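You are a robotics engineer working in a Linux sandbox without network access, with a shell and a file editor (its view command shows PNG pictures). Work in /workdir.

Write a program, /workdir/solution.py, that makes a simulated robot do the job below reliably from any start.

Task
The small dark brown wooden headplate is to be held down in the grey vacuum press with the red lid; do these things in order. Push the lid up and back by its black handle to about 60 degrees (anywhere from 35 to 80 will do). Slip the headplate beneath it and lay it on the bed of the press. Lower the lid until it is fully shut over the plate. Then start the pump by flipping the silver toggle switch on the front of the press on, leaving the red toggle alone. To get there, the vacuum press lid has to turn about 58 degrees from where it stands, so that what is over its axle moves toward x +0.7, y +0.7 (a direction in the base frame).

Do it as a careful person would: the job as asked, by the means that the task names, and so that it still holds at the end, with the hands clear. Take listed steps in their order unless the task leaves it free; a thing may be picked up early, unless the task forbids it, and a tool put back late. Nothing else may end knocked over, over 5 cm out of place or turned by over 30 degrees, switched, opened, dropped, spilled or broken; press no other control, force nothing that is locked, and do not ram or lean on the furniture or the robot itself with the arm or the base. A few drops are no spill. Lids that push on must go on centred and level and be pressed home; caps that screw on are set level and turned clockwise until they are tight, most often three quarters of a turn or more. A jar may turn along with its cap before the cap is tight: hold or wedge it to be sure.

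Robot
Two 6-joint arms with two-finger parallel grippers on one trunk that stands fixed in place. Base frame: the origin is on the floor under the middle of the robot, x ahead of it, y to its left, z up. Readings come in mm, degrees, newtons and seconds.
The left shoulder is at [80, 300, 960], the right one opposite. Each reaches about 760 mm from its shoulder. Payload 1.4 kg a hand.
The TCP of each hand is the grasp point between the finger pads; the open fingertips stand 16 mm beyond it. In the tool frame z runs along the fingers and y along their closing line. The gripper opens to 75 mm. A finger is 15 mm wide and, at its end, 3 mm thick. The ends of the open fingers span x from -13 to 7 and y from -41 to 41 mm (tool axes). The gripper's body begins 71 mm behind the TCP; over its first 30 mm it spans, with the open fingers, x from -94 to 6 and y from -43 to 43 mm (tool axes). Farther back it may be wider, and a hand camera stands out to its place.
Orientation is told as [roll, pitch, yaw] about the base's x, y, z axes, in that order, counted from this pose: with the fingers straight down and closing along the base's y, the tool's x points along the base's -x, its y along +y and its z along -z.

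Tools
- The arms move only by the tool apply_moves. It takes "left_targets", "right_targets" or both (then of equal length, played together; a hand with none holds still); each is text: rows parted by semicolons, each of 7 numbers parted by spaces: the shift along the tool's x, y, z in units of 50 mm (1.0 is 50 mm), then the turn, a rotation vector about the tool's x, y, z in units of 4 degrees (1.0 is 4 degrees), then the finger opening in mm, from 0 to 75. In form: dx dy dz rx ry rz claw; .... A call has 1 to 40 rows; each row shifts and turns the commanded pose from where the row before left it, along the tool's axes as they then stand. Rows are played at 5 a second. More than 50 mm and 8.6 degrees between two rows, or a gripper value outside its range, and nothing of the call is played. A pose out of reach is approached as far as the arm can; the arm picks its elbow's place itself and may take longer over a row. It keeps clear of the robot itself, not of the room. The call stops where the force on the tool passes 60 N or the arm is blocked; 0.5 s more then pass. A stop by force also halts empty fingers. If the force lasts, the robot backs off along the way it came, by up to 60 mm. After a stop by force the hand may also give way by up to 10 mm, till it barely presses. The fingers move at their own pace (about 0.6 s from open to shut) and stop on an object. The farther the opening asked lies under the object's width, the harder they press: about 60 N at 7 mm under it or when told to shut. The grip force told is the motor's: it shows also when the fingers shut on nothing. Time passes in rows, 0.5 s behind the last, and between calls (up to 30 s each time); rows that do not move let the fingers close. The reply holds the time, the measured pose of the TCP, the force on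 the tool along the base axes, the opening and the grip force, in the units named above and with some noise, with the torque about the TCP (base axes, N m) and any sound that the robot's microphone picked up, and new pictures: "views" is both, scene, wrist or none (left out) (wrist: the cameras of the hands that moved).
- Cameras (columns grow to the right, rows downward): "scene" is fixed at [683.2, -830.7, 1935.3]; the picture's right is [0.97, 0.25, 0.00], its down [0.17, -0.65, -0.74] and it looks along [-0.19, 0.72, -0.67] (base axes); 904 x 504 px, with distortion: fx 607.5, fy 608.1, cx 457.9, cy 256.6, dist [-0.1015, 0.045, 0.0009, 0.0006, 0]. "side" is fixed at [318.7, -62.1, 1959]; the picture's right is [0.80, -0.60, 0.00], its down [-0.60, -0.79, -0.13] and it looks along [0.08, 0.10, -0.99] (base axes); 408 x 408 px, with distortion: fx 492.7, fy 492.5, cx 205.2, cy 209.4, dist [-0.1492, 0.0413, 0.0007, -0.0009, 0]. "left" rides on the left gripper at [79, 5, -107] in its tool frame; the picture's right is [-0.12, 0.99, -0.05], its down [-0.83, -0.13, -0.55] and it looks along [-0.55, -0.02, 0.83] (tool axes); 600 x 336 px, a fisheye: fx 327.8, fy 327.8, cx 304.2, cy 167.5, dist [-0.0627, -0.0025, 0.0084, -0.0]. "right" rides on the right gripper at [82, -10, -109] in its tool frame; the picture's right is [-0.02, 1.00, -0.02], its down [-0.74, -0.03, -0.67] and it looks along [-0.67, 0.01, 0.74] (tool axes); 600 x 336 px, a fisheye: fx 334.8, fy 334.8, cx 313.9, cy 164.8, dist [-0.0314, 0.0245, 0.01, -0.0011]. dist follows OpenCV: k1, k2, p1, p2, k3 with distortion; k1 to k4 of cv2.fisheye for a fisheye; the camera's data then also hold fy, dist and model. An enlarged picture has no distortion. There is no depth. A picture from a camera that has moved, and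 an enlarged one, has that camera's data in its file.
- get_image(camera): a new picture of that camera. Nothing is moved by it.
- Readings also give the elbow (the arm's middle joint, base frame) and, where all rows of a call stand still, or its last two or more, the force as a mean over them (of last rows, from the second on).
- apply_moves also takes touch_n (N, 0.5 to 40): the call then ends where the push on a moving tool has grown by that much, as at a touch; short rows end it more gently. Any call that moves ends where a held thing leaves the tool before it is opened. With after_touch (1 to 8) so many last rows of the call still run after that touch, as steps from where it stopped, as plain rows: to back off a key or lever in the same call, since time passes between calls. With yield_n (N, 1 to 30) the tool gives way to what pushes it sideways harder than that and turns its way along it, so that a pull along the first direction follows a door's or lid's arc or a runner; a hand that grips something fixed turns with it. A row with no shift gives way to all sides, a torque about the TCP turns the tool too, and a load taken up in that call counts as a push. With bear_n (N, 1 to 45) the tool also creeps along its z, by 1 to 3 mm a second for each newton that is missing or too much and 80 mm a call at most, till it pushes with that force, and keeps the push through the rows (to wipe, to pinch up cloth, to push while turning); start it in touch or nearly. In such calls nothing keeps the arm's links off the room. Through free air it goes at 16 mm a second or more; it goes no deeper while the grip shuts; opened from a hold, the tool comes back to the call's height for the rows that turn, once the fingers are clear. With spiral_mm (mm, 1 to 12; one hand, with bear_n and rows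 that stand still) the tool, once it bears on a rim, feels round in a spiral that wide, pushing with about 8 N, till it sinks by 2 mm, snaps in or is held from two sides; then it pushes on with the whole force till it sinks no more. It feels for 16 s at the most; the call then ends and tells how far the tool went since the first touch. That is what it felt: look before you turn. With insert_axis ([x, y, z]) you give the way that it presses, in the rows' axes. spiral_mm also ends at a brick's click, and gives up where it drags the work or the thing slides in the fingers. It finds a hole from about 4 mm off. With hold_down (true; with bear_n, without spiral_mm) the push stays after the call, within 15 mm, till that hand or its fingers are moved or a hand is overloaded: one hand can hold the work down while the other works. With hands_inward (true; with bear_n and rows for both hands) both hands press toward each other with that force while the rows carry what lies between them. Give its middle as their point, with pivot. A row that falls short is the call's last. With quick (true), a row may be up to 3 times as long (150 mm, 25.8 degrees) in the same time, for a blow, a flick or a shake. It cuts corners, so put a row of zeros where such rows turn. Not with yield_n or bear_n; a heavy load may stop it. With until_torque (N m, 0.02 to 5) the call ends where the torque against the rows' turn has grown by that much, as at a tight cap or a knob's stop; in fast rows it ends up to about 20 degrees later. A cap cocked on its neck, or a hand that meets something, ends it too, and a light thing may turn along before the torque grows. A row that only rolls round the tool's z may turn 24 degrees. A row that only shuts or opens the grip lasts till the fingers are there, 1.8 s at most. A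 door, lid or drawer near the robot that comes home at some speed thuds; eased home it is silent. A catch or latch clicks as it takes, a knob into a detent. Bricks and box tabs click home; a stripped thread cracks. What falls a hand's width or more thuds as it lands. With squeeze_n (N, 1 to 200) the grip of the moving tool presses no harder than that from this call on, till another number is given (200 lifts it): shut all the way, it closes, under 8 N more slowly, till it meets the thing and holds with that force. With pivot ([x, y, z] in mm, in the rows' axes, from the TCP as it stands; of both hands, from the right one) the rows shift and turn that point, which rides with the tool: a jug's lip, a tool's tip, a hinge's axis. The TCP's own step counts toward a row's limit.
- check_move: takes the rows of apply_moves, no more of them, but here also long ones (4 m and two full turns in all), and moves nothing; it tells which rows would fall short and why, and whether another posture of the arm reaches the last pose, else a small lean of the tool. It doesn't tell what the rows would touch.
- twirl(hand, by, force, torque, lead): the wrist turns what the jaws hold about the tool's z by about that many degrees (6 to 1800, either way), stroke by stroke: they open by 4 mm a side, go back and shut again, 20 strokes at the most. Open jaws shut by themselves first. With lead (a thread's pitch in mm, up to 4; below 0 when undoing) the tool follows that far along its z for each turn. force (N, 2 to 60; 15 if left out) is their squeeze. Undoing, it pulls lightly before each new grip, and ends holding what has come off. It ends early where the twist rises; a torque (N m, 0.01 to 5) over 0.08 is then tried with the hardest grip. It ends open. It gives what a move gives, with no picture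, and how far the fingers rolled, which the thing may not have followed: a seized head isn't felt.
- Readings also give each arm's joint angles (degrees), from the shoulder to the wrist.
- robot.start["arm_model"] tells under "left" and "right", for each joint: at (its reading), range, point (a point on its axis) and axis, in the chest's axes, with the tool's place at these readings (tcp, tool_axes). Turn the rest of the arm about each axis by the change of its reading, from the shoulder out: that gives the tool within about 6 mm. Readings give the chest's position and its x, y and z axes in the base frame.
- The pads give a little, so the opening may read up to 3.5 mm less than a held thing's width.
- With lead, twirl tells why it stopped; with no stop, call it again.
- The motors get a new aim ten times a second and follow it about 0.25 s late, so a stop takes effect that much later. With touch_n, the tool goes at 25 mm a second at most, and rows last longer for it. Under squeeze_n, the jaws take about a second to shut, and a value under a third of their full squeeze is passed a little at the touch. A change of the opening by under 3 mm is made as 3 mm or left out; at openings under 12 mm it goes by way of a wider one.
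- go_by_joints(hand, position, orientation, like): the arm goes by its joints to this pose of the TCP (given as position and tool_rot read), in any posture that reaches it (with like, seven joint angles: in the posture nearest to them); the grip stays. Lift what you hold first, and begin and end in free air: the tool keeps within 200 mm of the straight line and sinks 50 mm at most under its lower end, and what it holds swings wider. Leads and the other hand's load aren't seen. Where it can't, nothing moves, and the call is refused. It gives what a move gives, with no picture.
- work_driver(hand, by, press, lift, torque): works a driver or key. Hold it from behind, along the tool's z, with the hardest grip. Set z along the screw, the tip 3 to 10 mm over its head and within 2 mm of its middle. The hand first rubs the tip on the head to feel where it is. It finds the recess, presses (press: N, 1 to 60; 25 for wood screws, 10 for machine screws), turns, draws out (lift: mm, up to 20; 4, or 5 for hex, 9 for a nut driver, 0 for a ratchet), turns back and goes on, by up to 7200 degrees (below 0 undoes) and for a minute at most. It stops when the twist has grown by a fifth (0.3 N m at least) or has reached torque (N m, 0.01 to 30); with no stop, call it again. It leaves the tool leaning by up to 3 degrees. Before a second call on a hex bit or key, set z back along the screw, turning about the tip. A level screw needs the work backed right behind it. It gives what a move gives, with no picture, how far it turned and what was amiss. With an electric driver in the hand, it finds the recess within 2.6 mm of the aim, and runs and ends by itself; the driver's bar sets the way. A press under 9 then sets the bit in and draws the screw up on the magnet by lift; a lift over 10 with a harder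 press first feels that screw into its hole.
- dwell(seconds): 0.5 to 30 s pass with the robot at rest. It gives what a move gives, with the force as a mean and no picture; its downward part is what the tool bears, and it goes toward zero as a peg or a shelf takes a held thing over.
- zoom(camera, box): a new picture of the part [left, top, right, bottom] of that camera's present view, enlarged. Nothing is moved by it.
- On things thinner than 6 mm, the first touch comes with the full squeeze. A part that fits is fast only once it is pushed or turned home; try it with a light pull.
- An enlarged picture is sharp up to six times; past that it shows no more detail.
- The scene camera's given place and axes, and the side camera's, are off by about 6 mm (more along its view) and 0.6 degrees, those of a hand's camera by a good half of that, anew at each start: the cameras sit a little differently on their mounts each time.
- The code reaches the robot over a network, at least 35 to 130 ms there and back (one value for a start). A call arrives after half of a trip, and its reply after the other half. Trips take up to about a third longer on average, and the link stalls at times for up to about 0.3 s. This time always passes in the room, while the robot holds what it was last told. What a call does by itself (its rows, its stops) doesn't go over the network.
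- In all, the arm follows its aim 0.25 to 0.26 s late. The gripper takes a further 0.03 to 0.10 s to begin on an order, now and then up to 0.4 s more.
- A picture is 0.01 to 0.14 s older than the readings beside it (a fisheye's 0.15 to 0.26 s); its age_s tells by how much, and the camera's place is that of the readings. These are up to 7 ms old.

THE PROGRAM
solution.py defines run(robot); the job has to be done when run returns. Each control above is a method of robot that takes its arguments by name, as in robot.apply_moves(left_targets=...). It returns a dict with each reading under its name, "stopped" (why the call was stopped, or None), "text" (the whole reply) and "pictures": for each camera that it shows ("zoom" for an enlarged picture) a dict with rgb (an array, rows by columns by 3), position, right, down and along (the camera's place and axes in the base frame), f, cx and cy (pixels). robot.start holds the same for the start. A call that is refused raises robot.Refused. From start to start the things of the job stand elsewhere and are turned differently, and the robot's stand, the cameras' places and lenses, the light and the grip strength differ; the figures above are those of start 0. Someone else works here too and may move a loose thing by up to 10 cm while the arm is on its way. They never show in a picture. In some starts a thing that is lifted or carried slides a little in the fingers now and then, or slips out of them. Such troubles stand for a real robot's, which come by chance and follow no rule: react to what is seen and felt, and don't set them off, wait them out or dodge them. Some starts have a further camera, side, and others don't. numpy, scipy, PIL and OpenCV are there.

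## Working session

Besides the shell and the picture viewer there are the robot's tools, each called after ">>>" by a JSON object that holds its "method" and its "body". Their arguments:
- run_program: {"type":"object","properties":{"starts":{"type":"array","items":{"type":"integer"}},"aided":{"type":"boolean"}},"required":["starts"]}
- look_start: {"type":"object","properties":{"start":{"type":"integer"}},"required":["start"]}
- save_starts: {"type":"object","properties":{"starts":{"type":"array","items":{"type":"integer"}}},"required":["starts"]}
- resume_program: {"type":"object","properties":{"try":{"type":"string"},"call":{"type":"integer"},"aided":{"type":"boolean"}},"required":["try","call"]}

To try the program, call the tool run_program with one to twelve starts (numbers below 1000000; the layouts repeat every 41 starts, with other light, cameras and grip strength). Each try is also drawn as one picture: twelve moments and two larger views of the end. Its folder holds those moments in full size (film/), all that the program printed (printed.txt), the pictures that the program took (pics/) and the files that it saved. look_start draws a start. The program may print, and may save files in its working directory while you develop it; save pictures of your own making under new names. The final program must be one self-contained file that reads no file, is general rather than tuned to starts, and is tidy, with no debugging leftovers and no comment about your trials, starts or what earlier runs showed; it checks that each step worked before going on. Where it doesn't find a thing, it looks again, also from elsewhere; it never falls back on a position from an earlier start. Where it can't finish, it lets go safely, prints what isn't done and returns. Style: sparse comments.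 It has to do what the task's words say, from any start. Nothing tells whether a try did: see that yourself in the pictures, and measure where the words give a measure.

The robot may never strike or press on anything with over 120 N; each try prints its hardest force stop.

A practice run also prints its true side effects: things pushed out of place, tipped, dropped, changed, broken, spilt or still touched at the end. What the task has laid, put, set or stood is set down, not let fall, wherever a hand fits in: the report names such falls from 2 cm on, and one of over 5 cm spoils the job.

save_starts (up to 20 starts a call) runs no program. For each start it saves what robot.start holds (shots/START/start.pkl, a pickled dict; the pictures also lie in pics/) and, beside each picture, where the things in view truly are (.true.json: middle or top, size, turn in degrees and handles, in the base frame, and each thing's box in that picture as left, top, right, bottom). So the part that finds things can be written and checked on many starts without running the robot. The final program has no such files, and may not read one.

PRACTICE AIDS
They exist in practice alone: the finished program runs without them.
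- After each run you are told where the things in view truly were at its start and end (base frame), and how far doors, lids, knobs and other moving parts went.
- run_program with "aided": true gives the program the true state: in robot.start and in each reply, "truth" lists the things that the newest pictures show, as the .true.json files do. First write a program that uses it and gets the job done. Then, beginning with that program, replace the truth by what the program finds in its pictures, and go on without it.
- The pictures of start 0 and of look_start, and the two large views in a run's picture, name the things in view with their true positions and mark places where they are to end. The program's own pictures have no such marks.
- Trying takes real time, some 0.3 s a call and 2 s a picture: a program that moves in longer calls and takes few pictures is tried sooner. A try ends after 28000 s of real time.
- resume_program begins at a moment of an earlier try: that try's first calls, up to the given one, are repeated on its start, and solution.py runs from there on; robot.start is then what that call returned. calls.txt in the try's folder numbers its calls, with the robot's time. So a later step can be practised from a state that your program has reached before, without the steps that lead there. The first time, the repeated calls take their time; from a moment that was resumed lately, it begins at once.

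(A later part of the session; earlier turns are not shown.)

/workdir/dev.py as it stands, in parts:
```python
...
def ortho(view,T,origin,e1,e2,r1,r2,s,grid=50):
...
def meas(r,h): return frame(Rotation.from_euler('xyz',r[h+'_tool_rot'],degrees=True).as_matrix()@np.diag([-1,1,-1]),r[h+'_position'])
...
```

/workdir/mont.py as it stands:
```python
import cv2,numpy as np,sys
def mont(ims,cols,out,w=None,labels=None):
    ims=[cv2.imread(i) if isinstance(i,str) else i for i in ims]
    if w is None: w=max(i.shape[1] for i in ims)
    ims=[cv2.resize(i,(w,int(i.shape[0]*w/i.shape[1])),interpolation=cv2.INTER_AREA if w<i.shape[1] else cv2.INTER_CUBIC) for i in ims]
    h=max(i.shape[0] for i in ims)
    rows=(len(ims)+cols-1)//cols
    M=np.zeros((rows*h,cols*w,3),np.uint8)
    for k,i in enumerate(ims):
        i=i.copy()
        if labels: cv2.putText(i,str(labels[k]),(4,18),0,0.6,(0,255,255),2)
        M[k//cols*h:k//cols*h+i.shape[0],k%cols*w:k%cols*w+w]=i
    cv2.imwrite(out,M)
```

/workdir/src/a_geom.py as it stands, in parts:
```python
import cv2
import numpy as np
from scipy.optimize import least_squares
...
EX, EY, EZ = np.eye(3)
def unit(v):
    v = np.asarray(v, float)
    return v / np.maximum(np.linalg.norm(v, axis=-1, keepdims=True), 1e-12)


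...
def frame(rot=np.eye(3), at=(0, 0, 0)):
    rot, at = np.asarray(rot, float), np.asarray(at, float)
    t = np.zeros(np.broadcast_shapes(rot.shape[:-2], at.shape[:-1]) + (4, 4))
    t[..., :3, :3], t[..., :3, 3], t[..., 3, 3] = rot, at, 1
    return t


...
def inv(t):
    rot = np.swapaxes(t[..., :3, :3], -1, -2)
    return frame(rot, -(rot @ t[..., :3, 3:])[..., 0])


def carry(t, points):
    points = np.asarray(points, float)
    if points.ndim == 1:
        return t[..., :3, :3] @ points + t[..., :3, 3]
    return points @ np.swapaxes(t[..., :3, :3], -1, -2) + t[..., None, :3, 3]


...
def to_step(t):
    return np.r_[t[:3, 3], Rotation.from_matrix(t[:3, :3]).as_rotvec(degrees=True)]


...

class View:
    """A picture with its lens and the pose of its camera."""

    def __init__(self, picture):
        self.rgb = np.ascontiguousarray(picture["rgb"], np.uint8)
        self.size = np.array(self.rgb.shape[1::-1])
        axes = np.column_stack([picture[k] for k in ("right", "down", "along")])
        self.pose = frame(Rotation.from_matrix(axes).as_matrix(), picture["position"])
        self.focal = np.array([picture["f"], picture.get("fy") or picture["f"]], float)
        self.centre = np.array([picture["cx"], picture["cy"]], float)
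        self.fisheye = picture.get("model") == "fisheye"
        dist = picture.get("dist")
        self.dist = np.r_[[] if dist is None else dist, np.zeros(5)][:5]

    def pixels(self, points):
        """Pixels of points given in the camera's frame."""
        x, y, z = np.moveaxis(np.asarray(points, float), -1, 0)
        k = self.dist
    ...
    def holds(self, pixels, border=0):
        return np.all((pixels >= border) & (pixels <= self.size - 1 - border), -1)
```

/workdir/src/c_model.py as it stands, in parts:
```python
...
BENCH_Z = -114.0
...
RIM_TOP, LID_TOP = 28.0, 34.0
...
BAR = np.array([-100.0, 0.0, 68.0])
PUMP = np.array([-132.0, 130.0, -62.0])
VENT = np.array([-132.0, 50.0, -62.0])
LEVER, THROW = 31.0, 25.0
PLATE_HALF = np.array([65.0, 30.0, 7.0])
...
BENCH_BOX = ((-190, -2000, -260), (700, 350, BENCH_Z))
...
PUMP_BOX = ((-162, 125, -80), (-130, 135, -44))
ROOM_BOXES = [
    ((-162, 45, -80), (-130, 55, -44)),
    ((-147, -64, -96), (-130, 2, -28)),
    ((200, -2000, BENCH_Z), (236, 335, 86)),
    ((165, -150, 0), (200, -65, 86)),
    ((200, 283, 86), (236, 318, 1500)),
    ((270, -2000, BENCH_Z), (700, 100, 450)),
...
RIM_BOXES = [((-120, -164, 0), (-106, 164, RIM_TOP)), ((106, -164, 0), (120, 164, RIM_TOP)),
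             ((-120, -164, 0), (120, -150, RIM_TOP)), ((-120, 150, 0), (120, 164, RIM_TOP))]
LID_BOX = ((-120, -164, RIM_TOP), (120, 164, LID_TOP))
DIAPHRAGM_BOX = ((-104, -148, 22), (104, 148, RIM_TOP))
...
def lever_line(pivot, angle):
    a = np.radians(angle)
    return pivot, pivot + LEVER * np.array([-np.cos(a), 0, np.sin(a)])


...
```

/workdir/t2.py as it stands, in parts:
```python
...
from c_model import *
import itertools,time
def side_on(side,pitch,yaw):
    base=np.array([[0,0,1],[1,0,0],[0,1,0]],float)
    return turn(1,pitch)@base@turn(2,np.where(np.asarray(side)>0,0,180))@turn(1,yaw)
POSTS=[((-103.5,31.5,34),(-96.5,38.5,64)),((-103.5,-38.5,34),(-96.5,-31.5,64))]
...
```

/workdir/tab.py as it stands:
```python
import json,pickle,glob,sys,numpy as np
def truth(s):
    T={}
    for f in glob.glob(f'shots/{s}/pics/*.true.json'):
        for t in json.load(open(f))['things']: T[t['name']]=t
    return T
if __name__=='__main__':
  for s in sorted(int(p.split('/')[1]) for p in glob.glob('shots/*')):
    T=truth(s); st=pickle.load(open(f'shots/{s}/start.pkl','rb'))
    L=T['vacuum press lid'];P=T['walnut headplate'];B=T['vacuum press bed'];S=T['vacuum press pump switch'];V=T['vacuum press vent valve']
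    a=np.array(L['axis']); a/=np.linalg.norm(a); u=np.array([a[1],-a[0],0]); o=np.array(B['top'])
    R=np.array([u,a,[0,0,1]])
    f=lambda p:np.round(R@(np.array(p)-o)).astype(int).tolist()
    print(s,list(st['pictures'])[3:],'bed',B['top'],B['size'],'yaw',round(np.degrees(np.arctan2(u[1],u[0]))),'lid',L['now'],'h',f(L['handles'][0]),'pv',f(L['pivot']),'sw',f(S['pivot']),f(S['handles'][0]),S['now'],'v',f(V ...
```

```bash
cd /workdir; cat > src/d_fit.py <<'E'
from c_model import *  # build

RED, MAROON, BLACK, PANEL, GREY = (200, 90, 65), (130, 45, 33), (32, 28, 25), (46, 42, 39), (85, 81, 76)
WOOD, WHITE, WALNUT, STEEL = (160, 112, 55), (200, 175, 140), (75, 48, 36), (150, 125, 100)


class Box:
    def __init__(self, part, box, paint, edged=True):
        self.part, self.paint, self.edged = part, paint, edged
        self.low, self.high = np.array(box, float)

    def hit(self, eye, rays):
        rays = np.where(np.abs(rays) < 1e-9, 1e-9, rays)
        a, b = (self.low - eye) / rays, (self.high - eye) / rays
        near, far = np.minimum(a, b).max(1), np.maximum(a, b).min(1)
        return np.where((near < far) & (near > 0), near, np.inf)

    def edges(self, eye):
        for k in range(3):
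            i, j = (k + 1) % 3, (k + 2) % 3
            for a, b in itertools.product((self.low, self.high), repeat=2):
                start = self.low.copy()
                start[i], start[j] = a[i], b[j]
                end = start.copy()
                end[k] = self.high[k]
                facing = (eye - start) * (2 * start - self.low - self.high) > 0
                if facing[i] or facing[j]:
                    yield start, end


class Rod:
    def __init__(self, part, ends, radius, paint, edged=True):
        self.part, self.paint, self.edged, self.radius = part, paint, edged, radius
        self.start, self.end = np.array(ends, float)
        self.axis, self.length = unit(self.end - self.start), np.linalg.norm(self.end - self.start)

    def hit(self, eye, rays):
        up, rise = (eye - self.start) @ self.axis, rays @ self.axis + 1e-12
        off, flat = eye - self.start - up * self.axis, rays - rise[:, None] * self.axis
        a, b = (flat * flat).sum(1) + 1e-12, flat @ off
        root = np.sqrt(np.maximum(b * b - a * (off @ off - self.radius**2), 0))
        caps = np.array([-up / rise, (self.length - up) / rise])
        near, far = np.maximum((-b - root) / a, caps.min(0)), np.minimum((root - b) / a, caps.max(0))
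        return np.where((near < far) & (near > 0), near, np.inf)

    def edges(self, eye):
        side = self.radius * unit(np.cross(self.axis, eye - self.start))
        yield self.start + side, self.end + side
        yield self.start - side, self.end - side
        a = np.linspace(0, 2 * np.pi, int(self.radius) + 8)[:, None]
        for centre in (self.start, self.end):
            ring = centre + np.cos(a) * side + np.sin(a) * np.cross(self.axis, side)
            yield from zip(ring, ring[1:])


PRESS_SOLIDS = [
    Box("press", BENCH_BOX, WOOD, False),
    Box("press", BOARD_BOX, WOOD, False),
    Box("press", OUTLET_BOX, None, False),
    Box("press", ((-130, -195, BENCH_Z), (130, 195, BENCH_Z + 3)), PANEL),
    Box("press", ((-128.5, -173, BENCH_Z + 3), (128.5, 173, -1)), GREY),
    Box("press", ((-132, -166, -106), (-128, 166, -8)), PANEL),
    Box("press", ((-110, -155, -2), (110, 155, 0)), BLACK, False),
    Rod("press", ((-132, -40, -62), (-143, -40, -62)), 33, PANEL, False),
    Rod("press", ((-143, -40, -62), (-143.2, -40, -62)), 31, WHITE),
    Rod("press", lever_line(VENT, -THROW), 3.5, MAROON),
] + [Box("press", box, BLACK) for box in RIM_BOXES]
LID_SOLIDS = [Box("lid", LID_BOX, RED), Box("lid", DIAPHRAGM_BOX, RED),
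              Rod("lid", (BAR - 43 * EY, BAR + 43 * EY), 5, BLACK)]
LID_SOLIDS += [Rod("lid", ((BAR[0], y, LID_TOP), BAR + y * EY), 3.7, BLACK) for y in (-POST, POST)]
PLATE_SOLID = Box("plate", (-PLATE_HALF, PLATE_HALF), WALNUT)


def tones(rgb):
    """Log brightness, redness and yellowness: steps in them don't depend on the light."""
    r, g, b = np.moveaxis(np.asarray(rgb, np.float32) + 15, -1, 0)
    return np.stack([0.6 * np.log(r + g), 1.5 * np.log(r / g), 1.2 * np.log(g / b)], -1)


def sample(image, pixels):
    at = np.asarray(pixels, np.float32)
    return cv2.remap(image, at[..., 0], at[..., 1], cv2.INTER_LINEAR, borderMode=cv2.BORDER_REPLICATE)


def cast(solids, poses, rays):
    """Distance to, and index of, the first solid along each ray from the camera."""
    local = {part: (inv(t)[:3, 3], rays @ t[:3, :3]) for part, t in poses.items()}
    hits = np.array([s.hit(*local[s.part]) for s in solids])
    return hits.min(0), np.where(np.isfinite(hits.min(0)), hits.argmin(0), -1)


class Outline:
    """The visible edge points of a set of solids, each with the colour step expected across it."""

    def __init__(self, view, solids, poses, spacing=6.0, border=4):
        points, tangents, owners = [np.zeros((0, 3))], [np.zeros((0, 3))], []
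        for n, solid in enumerate(solids):
            pose = poses[solid.part]
            run = 0.0
            for start, end in solid.edges(inv(pose)[:3, 3]) if solid.edged else ():
                dense = np.linspace(start, end, int(np.linalg.norm(end - start) / 1.5) + 2)
                steps = np.linalg.norm(np.diff(view.pixels(carry(pose, dense)), axis=0), axis=1)
                marks = np.r_[run, run + np.cumsum(steps)]
                run = marks[-1]
                chosen = ((dense[1:] + dense[:-1]) / 2)[np.diff(marks // spacing) > 0]
                points.append(chosen)
                tangents.append(np.tile(unit(end - start), (len(chosen), 1)))
                owners += [n] * len(chosen)
        self.points, self.owner = np.vstack(points), np.array(owners, int)
        self.part = np.array([s.part for s in solids])[self.owner]
        seen = self.placed(poses)
        pixels = view.pixels(seen)
        along = unit(view.pixels(self.placed(poses, self.points + np.vstack(tangents))) - pixels)
        self.normal = along[:, ::-1] * [1, -1]
        keep = view.holds(pixels, border) & (seen[:, 2] > 15)
        self.step = np.zeros((len(keep), 3))
        if keep.any():
            keep[keep] = sample(view.hidden, pixels[keep][None])[0] == 0
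        if keep.any():
            at, normal, depth = pixels[keep], self.normal[keep], np.linalg.norm(seen[keep], axis=1)
            paints = tones([s.paint or [np.nan] * 3 for s in solids] + [WOOD])
            (far_a, a), (far_b, b) = (cast(solids, poses, view.rays(at + d * normal)) for d in (1.5, -1.5))
            self.step[keep] = step = np.nan_to_num(paints[a] - paints[b])
            clear = cast(solids, poses, unit(seen[keep]))[0] > depth - 2.5
            own = (a == self.owner[keep]) | (b == self.owner[keep])
            keep[keep] = clear & own & (np.linalg.norm(step, axis=1) > 0.2)
        for name in ("points", "owner", "part", "normal", "step"):
            setattr(self, name, getattr(self, name)[keep])
        self.size = np.linalg.norm(self.step, axis=1)
        self.weight = np.minimum(self.size / 0.7, 1)

    def placed(self, poses, points=None):
        points = self.points if points is None else points
        out = np.zeros_like(points)
        for part, pose in poses.items():
            out[self.part == part] = carry(pose, points[self.part == part])
        return out

    def match(self, steps):
        """How well colour steps (..., point, 3) agree with the expected ones, 0 to 1."""
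        along = (steps * self.step).sum(-1) / self.size
        likeness = np.maximum(along, 0) / np.sqrt((steps * steps).sum(-1) + 1e-6)
        return np.tanh(2.2 * along / self.size) * likeness**2


class Fit:
    """Lays solids over a picture. place(p) gives each part's pose in the camera's frame,
    for numbers p that are expected to be 0 with a deviation of 1."""

    def __init__(self, view, solids, place, count, search=True, first=None):
        self.view, self.solids, self.place = view, solids, place
        self.p = np.zeros(count) if first is None else np.array(first, float)
        self.score, self.share, self.found = -np.inf, 0.0, np.zeros(0, bool)
        self.spread, self.outline = np.eye(count), None
        for p in self.guesses() if search else [self.p]:
            self.refine(p)

    def slopes(self, outline, p):
        seen = outline.placed(self.place(p))
        return seen, np.array([(outline.placed(self.place(p + 0.01 * e)) - seen) / 0.01 for e in np.eye(len(p))])

    def guesses(self):
        """Annealed random search, from blurred edges to sharp ones."""
        view, rng = self.view, np.random.default_rng(1)
        outline = Outline(view, self.solids, self.place(self.p), 11.0, -25)
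        if len(outline.points) < 8:
            return []
        seen, slopes = self.slopes(outline, self.p)
        moves = ((view.pixels(seen + 0.01 * slopes) - view.pixels(seen)) * outline.normal).sum(-1) / 0.01
        stiffness = moves @ moves.T / moves.shape[1]
        cloud = self.p + 1.3 * rng.normal(size=(1500, len(self.p)))
        for blur in (10, 7, 5, 3.5, 2.5):
            pixels = view.pixels(seen + np.tensordot(cloud - self.p, slopes, 1))
            slope = sample(view.gradient(blur), pixels)
            steps = slope[..., :3] * outline.normal[:, :1] + slope[..., 3:] * outline.normal[:, 1:]
            shown = view.holds(pixels, 2) & (sample(view.hidden, pixels) == 0)
            score = np.where(shown, outline.match(steps), 0.25) @ outline.weight / outline.weight.sum()
            best = cloud[np.argsort(0.003 * (cloud * cloud).sum(1) - score)[:60]]
            jitter = np.linalg.cholesky(np.linalg.inv(4 * np.eye(len(self.p)) + stiffness * (2.2 / blur)**2))
            cloud = np.vstack([best, np.repeat(best, 10, 0) + rng.normal(size=(600, len(self.p))) @ jitter.T])
        picks = []
        for p in best:
            if all((p - other) @ stiffness @ (p - other) > 16 for other in picks):
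                picks.append(p)
        return picks[:3]

    def refine(self, p):
        view = self.view
        for round_, reach in enumerate((10, 7, 5, 3, 3)):
            if round_ in (0, 3):
                outline = Outline(view, self.solids, self.place(p))
                if len(outline.points) < 8:
                    return
            seen, slopes = self.slopes(outline, p)
            pixels = view.pixels(seen)
            offset, strength = self.nearest_edges(outline, pixels, reach)
            moves = (((view.pixels(seen + 0.01 * slopes) - pixels) * outline.normal).sum(-1) / 0.01).T
            change = np.zeros(len(p))
            for scale in (reach / 2, reach / 3, reach / 4):
                weight = outline.weight * strength / (1 + ((offset - moves @ change) / scale)**2)**2 / 4
                spread = np.linalg.inv(moves.T * weight @ moves + np.eye(len(p)))
                change = spread @ (moves.T @ (weight * offset) - p)
            p = p + change
        found = (np.abs(offset - moves @ change) < 1.6) & (strength > 0.3)
        score = outline.weight @ (found - 0.4) - 0.5 * p @ p
        if score > self.score:
            self.p, self.score, self.spread, self.outline, self.found = p, score, spread, outline, found
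            self.share = outline.weight @ found / outline.weight.sum()

    def nearest_edges(self, outline, pixels, reach):
        offsets = np.arange(-reach - 2, reach + 2.1, 0.5)
        at = pixels + offsets[:, None, None] * outline.normal
        across = outline.normal[:, ::-1] * [1.2, -1.2]
        rgb = sum(sample(self.view.smooth, at + k * across) for k in (-1, 0, 1)) / 3
        tone = tones(rgb)
        match = outline.match(tone[8:] - tone[:-8])
        offsets = offsets[4:-4]
        sharp = np.linalg.norm(rgb[6:-2] - rgb[2:-6], axis=-1)
        pick = (match * np.sqrt(sharp) * np.exp(-0.5 * (offsets[:, None] / reach)**2)).argmax(0)
        near = np.abs(offsets[:, None] - offsets[pick]) <= 1.5
        weight = np.maximum(sharp * near - 0.6 * (sharp * near).max(0), 0) + 1e-9
        return offsets @ weight / weight.sum(0), match[pick, np.arange(len(pick))]

    def support(self, solids):
        """How many edge points of these solids were found, and their share of the visible ones."""
        if self.outline is None:
            return 0, 0.0
        own = np.isin(self.outline.owner, [self.solids.index(s) for s in solids])
        return self.found[own].sum(), self.found[own].sum() / max(own.sum(), 1)
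E
python - <<'E'
s=open('src/a_geom.py').read()
s=s.replace("import cv2\n","import itertools\n\nimport cv2\n",1)
s=s.replace("""np.zeros(5)][:5]
""","""np.zeros(5)][:5]
        self.smooth = cv2.GaussianBlur(self.rgb.astype(np.float32), (0, 0), 0.6)
        self.hidden = np.zeros(self.rgb.shape[:2], np.uint8)
        self.gradients = {}
""")
s+='''
    def gradient(self, blur):
        if blur not in self.gradients:
            tone = cv2.GaussianBlur(tones(self.smooth), (0, 0), blur) * (2.5 * blur)
            self.gradients[blur] = np.concatenate(np.gradient(tone, axis=(1, 0)), -1)
        return self.gradients[blur]

    def hide(self, centres, radii):
        """Masks the hull of spheres given in the camera's frame."""
        around = unit(list(itertools.product((-1, 0, 1), repeat=3)))
        points = (centres[:, None] + radii[:, None, None] * around).reshape(-1, 3)
        if (points[:, 2] > 0).all():
            cv2.fillConvexPoly(self.hidden, cv2.convexHull(self.pixels(points).astype(np.int32)), 255)
'''
d=open('src/d_fit.py').read()
i=d.index('def tones');j=d.index('def cast')
s=s.replace('class View:',d[i:j]+'class View:')
open('src/d_fit.py','w').write(d[:i]+d[j:])
open('src/a_geom.py','w').write(s)
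s=open('src/c_model.py').read()
s=s.replace("""    ((200, -2000, BENCH_Z), (236, 335, 86)),
    ((165, -150, 0), (200, -65, 86)),
""","    BOARD_BOX,\n    OUTLET_BOX,\n").replace("ROOM_BOXES = [","""BOARD_BOX = ((200, -2000, BENCH_Z), (236, 335, 86))
OUTLET_BOX = ((165, -150, -10), (200, -62, 86))
ROOM_BOXES = [""").replace("PUMP = np","POST = 35.0\nPUMP = np")
open('src/c_model.py','w').write(s)
E
cat > t3.py <<'E'
from dev import *
from d_fit import *
# mean look of the fingers' inner faces, in tool coordinates
A=[];B=[]
for s in range(30):
    st=start(s)
    for h in ('left','right'):
        v=View(st['pictures'][h]);T=meas(st,h)
        if s<4: print(to_step(inv(T)@v.pose))
        A.append(ortho(v,T,(0,37.5,0),EX,EZ,(-110,50),(-80,40),6,10));B.append(ortho(v,T,(0,-37.5,0),EX,EZ,(-110,50),(-80,40),6,10))
C=[ortho(View(start(s)['pictures'][h]),meas(start(s),h),(7,0,0),EY,EZ,(-80,80),(-80,40),6,10) for s in range(30) for h in ('left','right')]
L=np.array([to_step(inv(meas(start(s),h))@View(start(s)['pictures'][h]).pose) for s in range(30) for h in ('left','right')]);print(L.min(0),L.max(0))
g=lambda a:(255*(np.median(a,0)/255)**.7).astype(np.uint8)
mont([g(A),g(B),g(C),g(C[2:3])],2,'v/a.png')
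E
python t3.py
```

```text
[  79.     3.8 -107.2  -27.3  -26.1   94.8]
[  80.5  -10.3 -110.1  -33.6  -32.3   86.9]
[  78.2    1.4 -106.   -26.7  -26.4   89.8]
[  79.9  -14.2 -110.   -25.7  -25.4   81.3]
[  82.4   10.5 -107.2  -26.5  -34.4   92.1]
[  76.6  -13.9 -106.1  -29.7  -29.4   87.2]
[  86.1    9.8 -107.7  -29.6  -33.7   90.4]
[  81.9  -13.8 -105.2  -31.4  -26.4   79.3]
[  76.1  -14.7 -111.5  -36.1  -36.6   75.2] [  89.4   12.2 -105.2  -23.4  -23.3   97.8]
```

View /workdir/v/a.png

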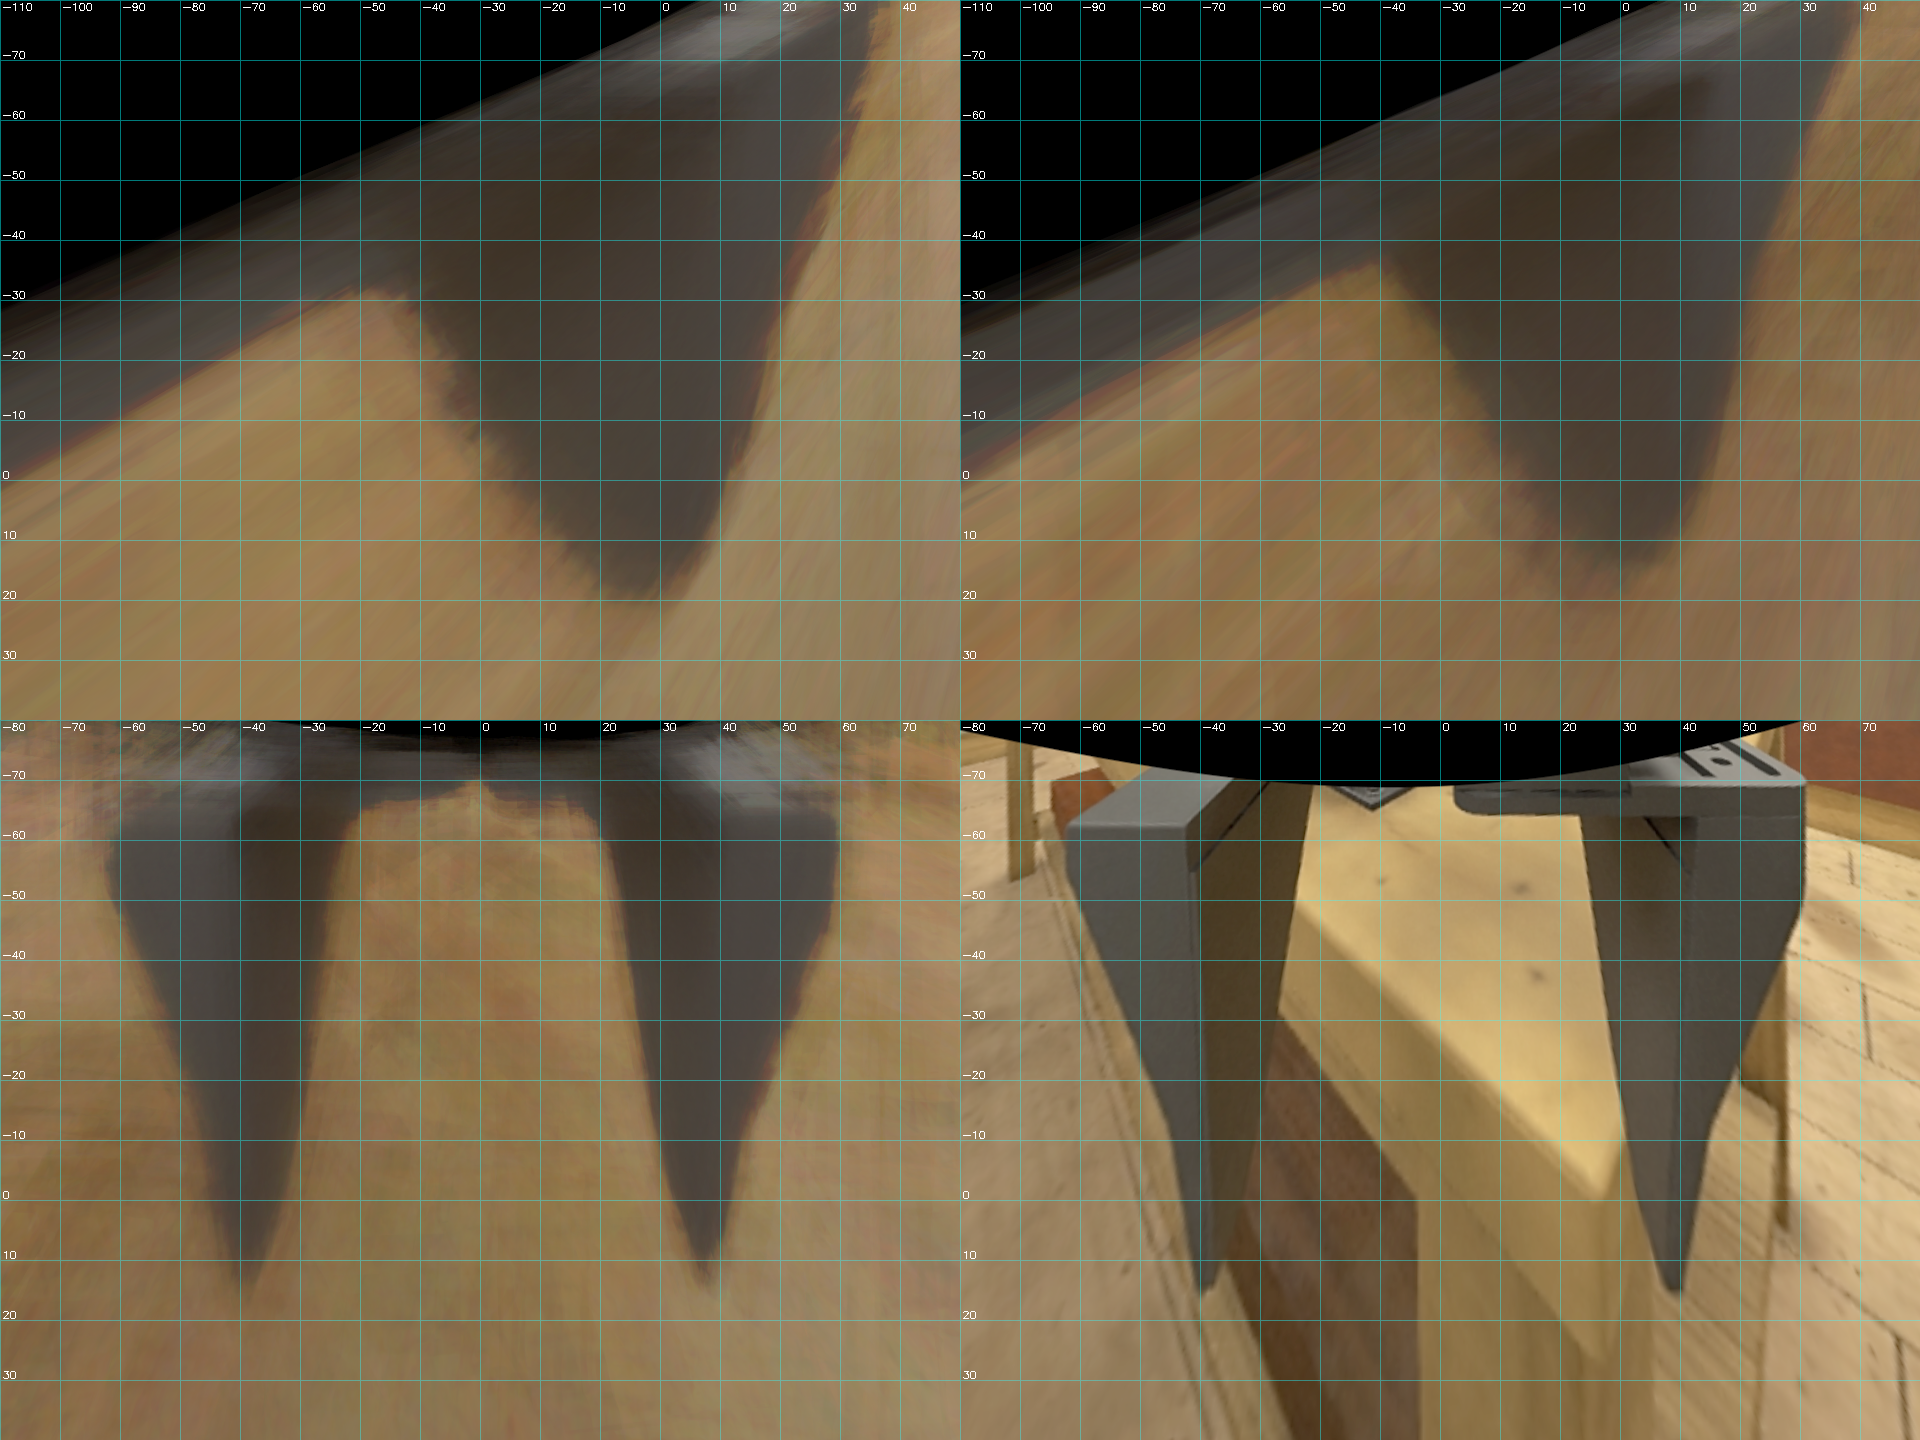

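```bash
cd /workdir && ls && ls src runs && cat src/a_geom.py src/b_kin.py
```

```text
build.py
dev.py
mont.py
pics
runs
shots
solution.py
src
start0
t1.py
t2.py
t3.py
tab.py
v
runs:
003_start6
003_start7
004_start7
005_start25
006_start1
006_start10
006_start25
006_start27
006_start3
006_start5

src:
a_geom.py
b_kin.py
c_model.py
d_fit.py
x0.py
x1.py
x2.py
x3.py
import itertools

import cv2
import numpy as np
from scipy.optimize import least_squares
from scipy.spatial.transform import Rotation

EX, EY, EZ = np.eye(3)


def unit(v):
    v = np.asarray(v, float)
    return v / np.maximum(np.linalg.norm(v, axis=-1, keepdims=True), 1e-12)


def turn(axis, degrees):
    """Rotation matrices about x, y or z (0, 1, 2), for one angle or an array."""
    a = np.radians(np.asarray(degrees, float))
    i, j = (axis + 1) % 3, (axis + 2) % 3
    m = np.zeros(a.shape + (3, 3))
    m[..., axis, axis] = 1
    m[..., i, i] = m[..., j, j] = np.cos(a)
    m[..., j, i] = np.sin(a)
    m[..., i, j] = -np.sin(a)
    return m


def frame(rot=np.eye(3), at=(0, 0, 0)):
    rot, at = np.asarray(rot, float), np.asarray(at, float)
    t = np.zeros(np.broadcast_shapes(rot.shape[:-2], at.shape[:-1]) + (4, 4))
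    t[..., :3, :3], t[..., :3, 3], t[..., 3, 3] = rot, at, 1
    return t


def shift(x, y, z):
    return frame(at=(x, y, z))


def inv(t):
    rot = np.swapaxes(t[..., :3, :3], -1, -2)
    return frame(rot, -(rot @ t[..., :3, 3:])[..., 0])


def carry(t, points):
    points = np.asarray(points, float)
    if points.ndim == 1:
        return t[..., :3, :3] @ points + t[..., :3, 3]
    return points @ np.swapaxes(t[..., :3, :3], -1, -2) + t[..., None, :3, 3]


def from_step(step):
    """Frame from a shift (mm) and a rotation vector (degrees)."""
    return frame(cv2.Rodrigues(np.radians(np.asarray(step[3:], float)))[0], step[:3])


def to_step(t):
    return np.r_[t[:3, 3], Rotation.from_matrix(t[:3, :3]).as_rotvec(degrees=True)]


def between(a, b, share):
    return a @ from_step(to_step(inv(a) @ b) * share)


def heading(t):
    return np.degrees(np.arctan2(t[1, 0], t[0, 0]))


def tones(rgb):
    """Log brightness, redness and yellowness: steps in them don't depend on the light."""
    r, g, b = np.moveaxis(np.asarray(rgb, np.float32) + 15, -1, 0)
    return np.stack([0.6 * np.log(r + g), 1.5 * np.log(r / g), 1.2 * np.log(g / b)], -1)


def sample(image, pixels):
    at = np.asarray(pixels, np.float32)
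    return cv2.remap(image, at[..., 0], at[..., 1], cv2.INTER_LINEAR, borderMode=cv2.BORDER_REPLICATE)


class View:
    """A picture with its lens and the pose of its camera."""

    def __init__(self, picture):
        self.rgb = np.ascontiguousarray(picture["rgb"], np.uint8)
        self.size = np.array(self.rgb.shape[1::-1])
        axes = np.column_stack([picture[k] for k in ("right", "down", "along")])
        self.pose = frame(Rotation.from_matrix(axes).as_matrix(), picture["position"])
        self.focal = np.array([picture["f"], picture.get("fy") or picture["f"]], float)
        self.centre = np.array([picture["cx"], picture["cy"]], float)
        self.fisheye = picture.get("model") == "fisheye"
        dist = picture.get("dist")
        self.dist = np.r_[[] if dist is None else dist, np.zeros(5)][:5]
        self.smooth = cv2.GaussianBlur(self.rgb.astype(np.float32), (0, 0), 0.6)
        self.hidden = np.zeros(self.rgb.shape[:2], np.uint8)
        self.gradients = {}

    def pixels(self, points):
        """Pixels of points given in the camera's frame."""
        x, y, z = np.moveaxis(np.asarray(points, float), -1, 0)
        k = self.dist
        if self.fisheye:
            r = np.maximum(np.hypot(x, y), 1e-9)
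            a = np.minimum(np.arctan2(r, z), 1.5)
            s = a * (1 + k[0] * a**2 + k[1] * a**4 + k[2] * a**6 + k[3] * a**8) / r
            u, v = x * s, y * s
        else:
            z = np.maximum(z, 0.6 * np.hypot(x, y) + 1e-6)
            x, y = x / z, y / z
            r2 = x * x + y * y
            s = 1 + k[0] * r2 + k[1] * r2**2 + k[4] * r2**3
            u = x * s + 2 * k[2] * x * y + k[3] * (r2 + 2 * x * x)
            v = y * s + k[2] * (r2 + 2 * y * y) + 2 * k[3] * x * y
        return np.stack([u, v], -1) * self.focal + self.centre

    def rays(self, pixels):
        """Unit rays, in the camera's frame, through pixels."""
        flat = ((np.asarray(pixels, float) - self.centre) / self.focal).reshape(-1, 1, 2)
        if self.fisheye:
            flat = cv2.fisheye.undistortPoints(flat, np.eye(3), self.dist[:4])
        else:
            flat = cv2.undistortPoints(flat, np.eye(3), self.dist)
        return unit(np.c_[flat[:, 0], np.ones(len(flat))])

    def holds(self, pixels, border=0):
        return np.all((pixels >= border) & (pixels <= self.size - 1 - border), -1)

    def gradient(self, blur):
        if blur not in self.gradients:
            tone = cv2.GaussianBlur(tones(self.smooth), (0, 0), blur) * (2.5 * blur)
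            self.gradients[blur] = np.concatenate(np.gradient(tone, axis=(1, 0)), -1)
        return self.gradients[blur]

    def hide(self, centres, radii):
        """Masks the hull of spheres given in the camera's frame."""
        around = unit(list(itertools.product((-1, 0, 1), repeat=3)))
        points = (centres[:, None] + radii[:, None, None] * around).reshape(-1, 3)
        if (points[:, 2] > 0).all():
            cv2.fillConvexPoly(self.hidden, cv2.convexHull(self.pixels(points).astype(np.int32)), 255)
from a_geom import *  # build


class Chain:
    """Kinematics of one arm. Joints: swing, three pitches, wrist lean, wrist roll."""

    def __init__(self, model, chest):
        points = np.array(model["point"], float)[[0, 1, 3, 4, 5, 6]] + chest
        axes = np.array(model["axis"], float)[[0, 1, 3, 4, 5, 6]]
        tool = frame(np.array(model["tool_axes"]).T, np.array(model["tcp"]) + chest)
        self.sign = np.array([axes[0, 2], 1, 1, 1, axes[0, 2], axes[0, 2]]).round()
        q = self.from_reading(model["at"])
        ends = [self.from_reading(end) for end in np.array(model["range"]).T]
        self.low, self.high = np.minimum(*ends), np.maximum(*ends)
        self.base = np.r_[points[0, :2], points[1, 2]]
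        wrist = points[4] + axes[4] * (axes[4] @ (points[5] - points[4]))
        self.out = np.linalg.norm(points[1] - self.base)
        self.upper, self.fore = np.linalg.norm(np.diff(points[1:4], axis=0), axis=1)
        self.neck = np.linalg.norm(wrist - points[3])
        fore = turn(2, -q[0]) @ (points[3] - points[2])
        self.crook = np.degrees(np.arctan2(fore[0], fore[2])) - q[1] - q[2]
        self.hand = -carry(inv(tool), wrist)

    def from_reading(self, angles):
        return (np.array(angles, float)[[0, 1, 3, 4, 5, 6]] - [0, 0, 0, 0, 90, 0]) * self.sign

    def links(self, q):
        """Frames of upper arm, forearm, wrist housing, wrist and tool."""
        q = np.asarray(q, float)
        swing = turn(2, q[..., 0])
        pitch = np.cumsum(q[..., 1:4], -1)
        upper = swing @ turn(1, pitch[..., 0])
        fore = swing @ turn(1, pitch[..., 1] + self.crook)
        neck = swing @ turn(1, pitch[..., 2])
        tool = neck @ turn(0, q[..., 4]) @ turn(2, q[..., 5])
        shoulder = self.base + self.out * swing[..., 0]
        elbow = shoulder + self.upper * upper[..., 2]
        knuckle = elbow + self.fore * fore[..., 2]
        wrist = knuckle + self.neck * neck[..., 2]
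        return (frame(upper, shoulder), frame(fore, elbow), frame(neck, knuckle),
                frame(tool, wrist + tool @ self.hand))

    def tool(self, q):
        return self.links(q)[-1]

    def solve(self, tool):
        """Joint angles for tool poses, and the degrees left to the nearest joint limit."""
        rot = tool[..., :3, :3]
        wrist = tool[..., :3, 3] - rot @ self.hand - self.base
        swing = np.degrees(np.arctan2(wrist[..., 1], wrist[..., 0]))
        m = turn(2, -swing) @ rot
        lean = np.arcsin(np.clip(-m[..., 1, 2], -1, 1))
        pitch = (np.arctan2(m[..., 0, 2], m[..., 2, 2]) + 0.7) % (2 * np.pi) - 0.7
        roll = np.arctan2(m[..., 1, 0], m[..., 1, 1])
        r = np.hypot(wrist[..., 0], wrist[..., 1]) - self.out - self.neck * np.sin(pitch)
        z = wrist[..., 2] - self.neck * np.cos(pitch)
        cos = (r * r + z * z - self.upper**2 - self.fore**2) / (2 * self.upper * self.fore)
        bend = np.arccos(np.clip(cos, -1, 1))
        lift = np.arctan2(r, z) - np.arctan2(self.fore * np.sin(bend), self.upper + self.fore * np.cos(bend))
        q = np.degrees(np.stack([np.radians(swing), lift, bend, pitch - lift - bend, lean, roll], -1))
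        q += np.array([0, 0, -1, 1, 0, 0]) * self.crook
        spare = np.minimum(q - self.low, self.high - q).min(-1)
        return q, np.minimum(spare, (1 - cos) * 100)
```

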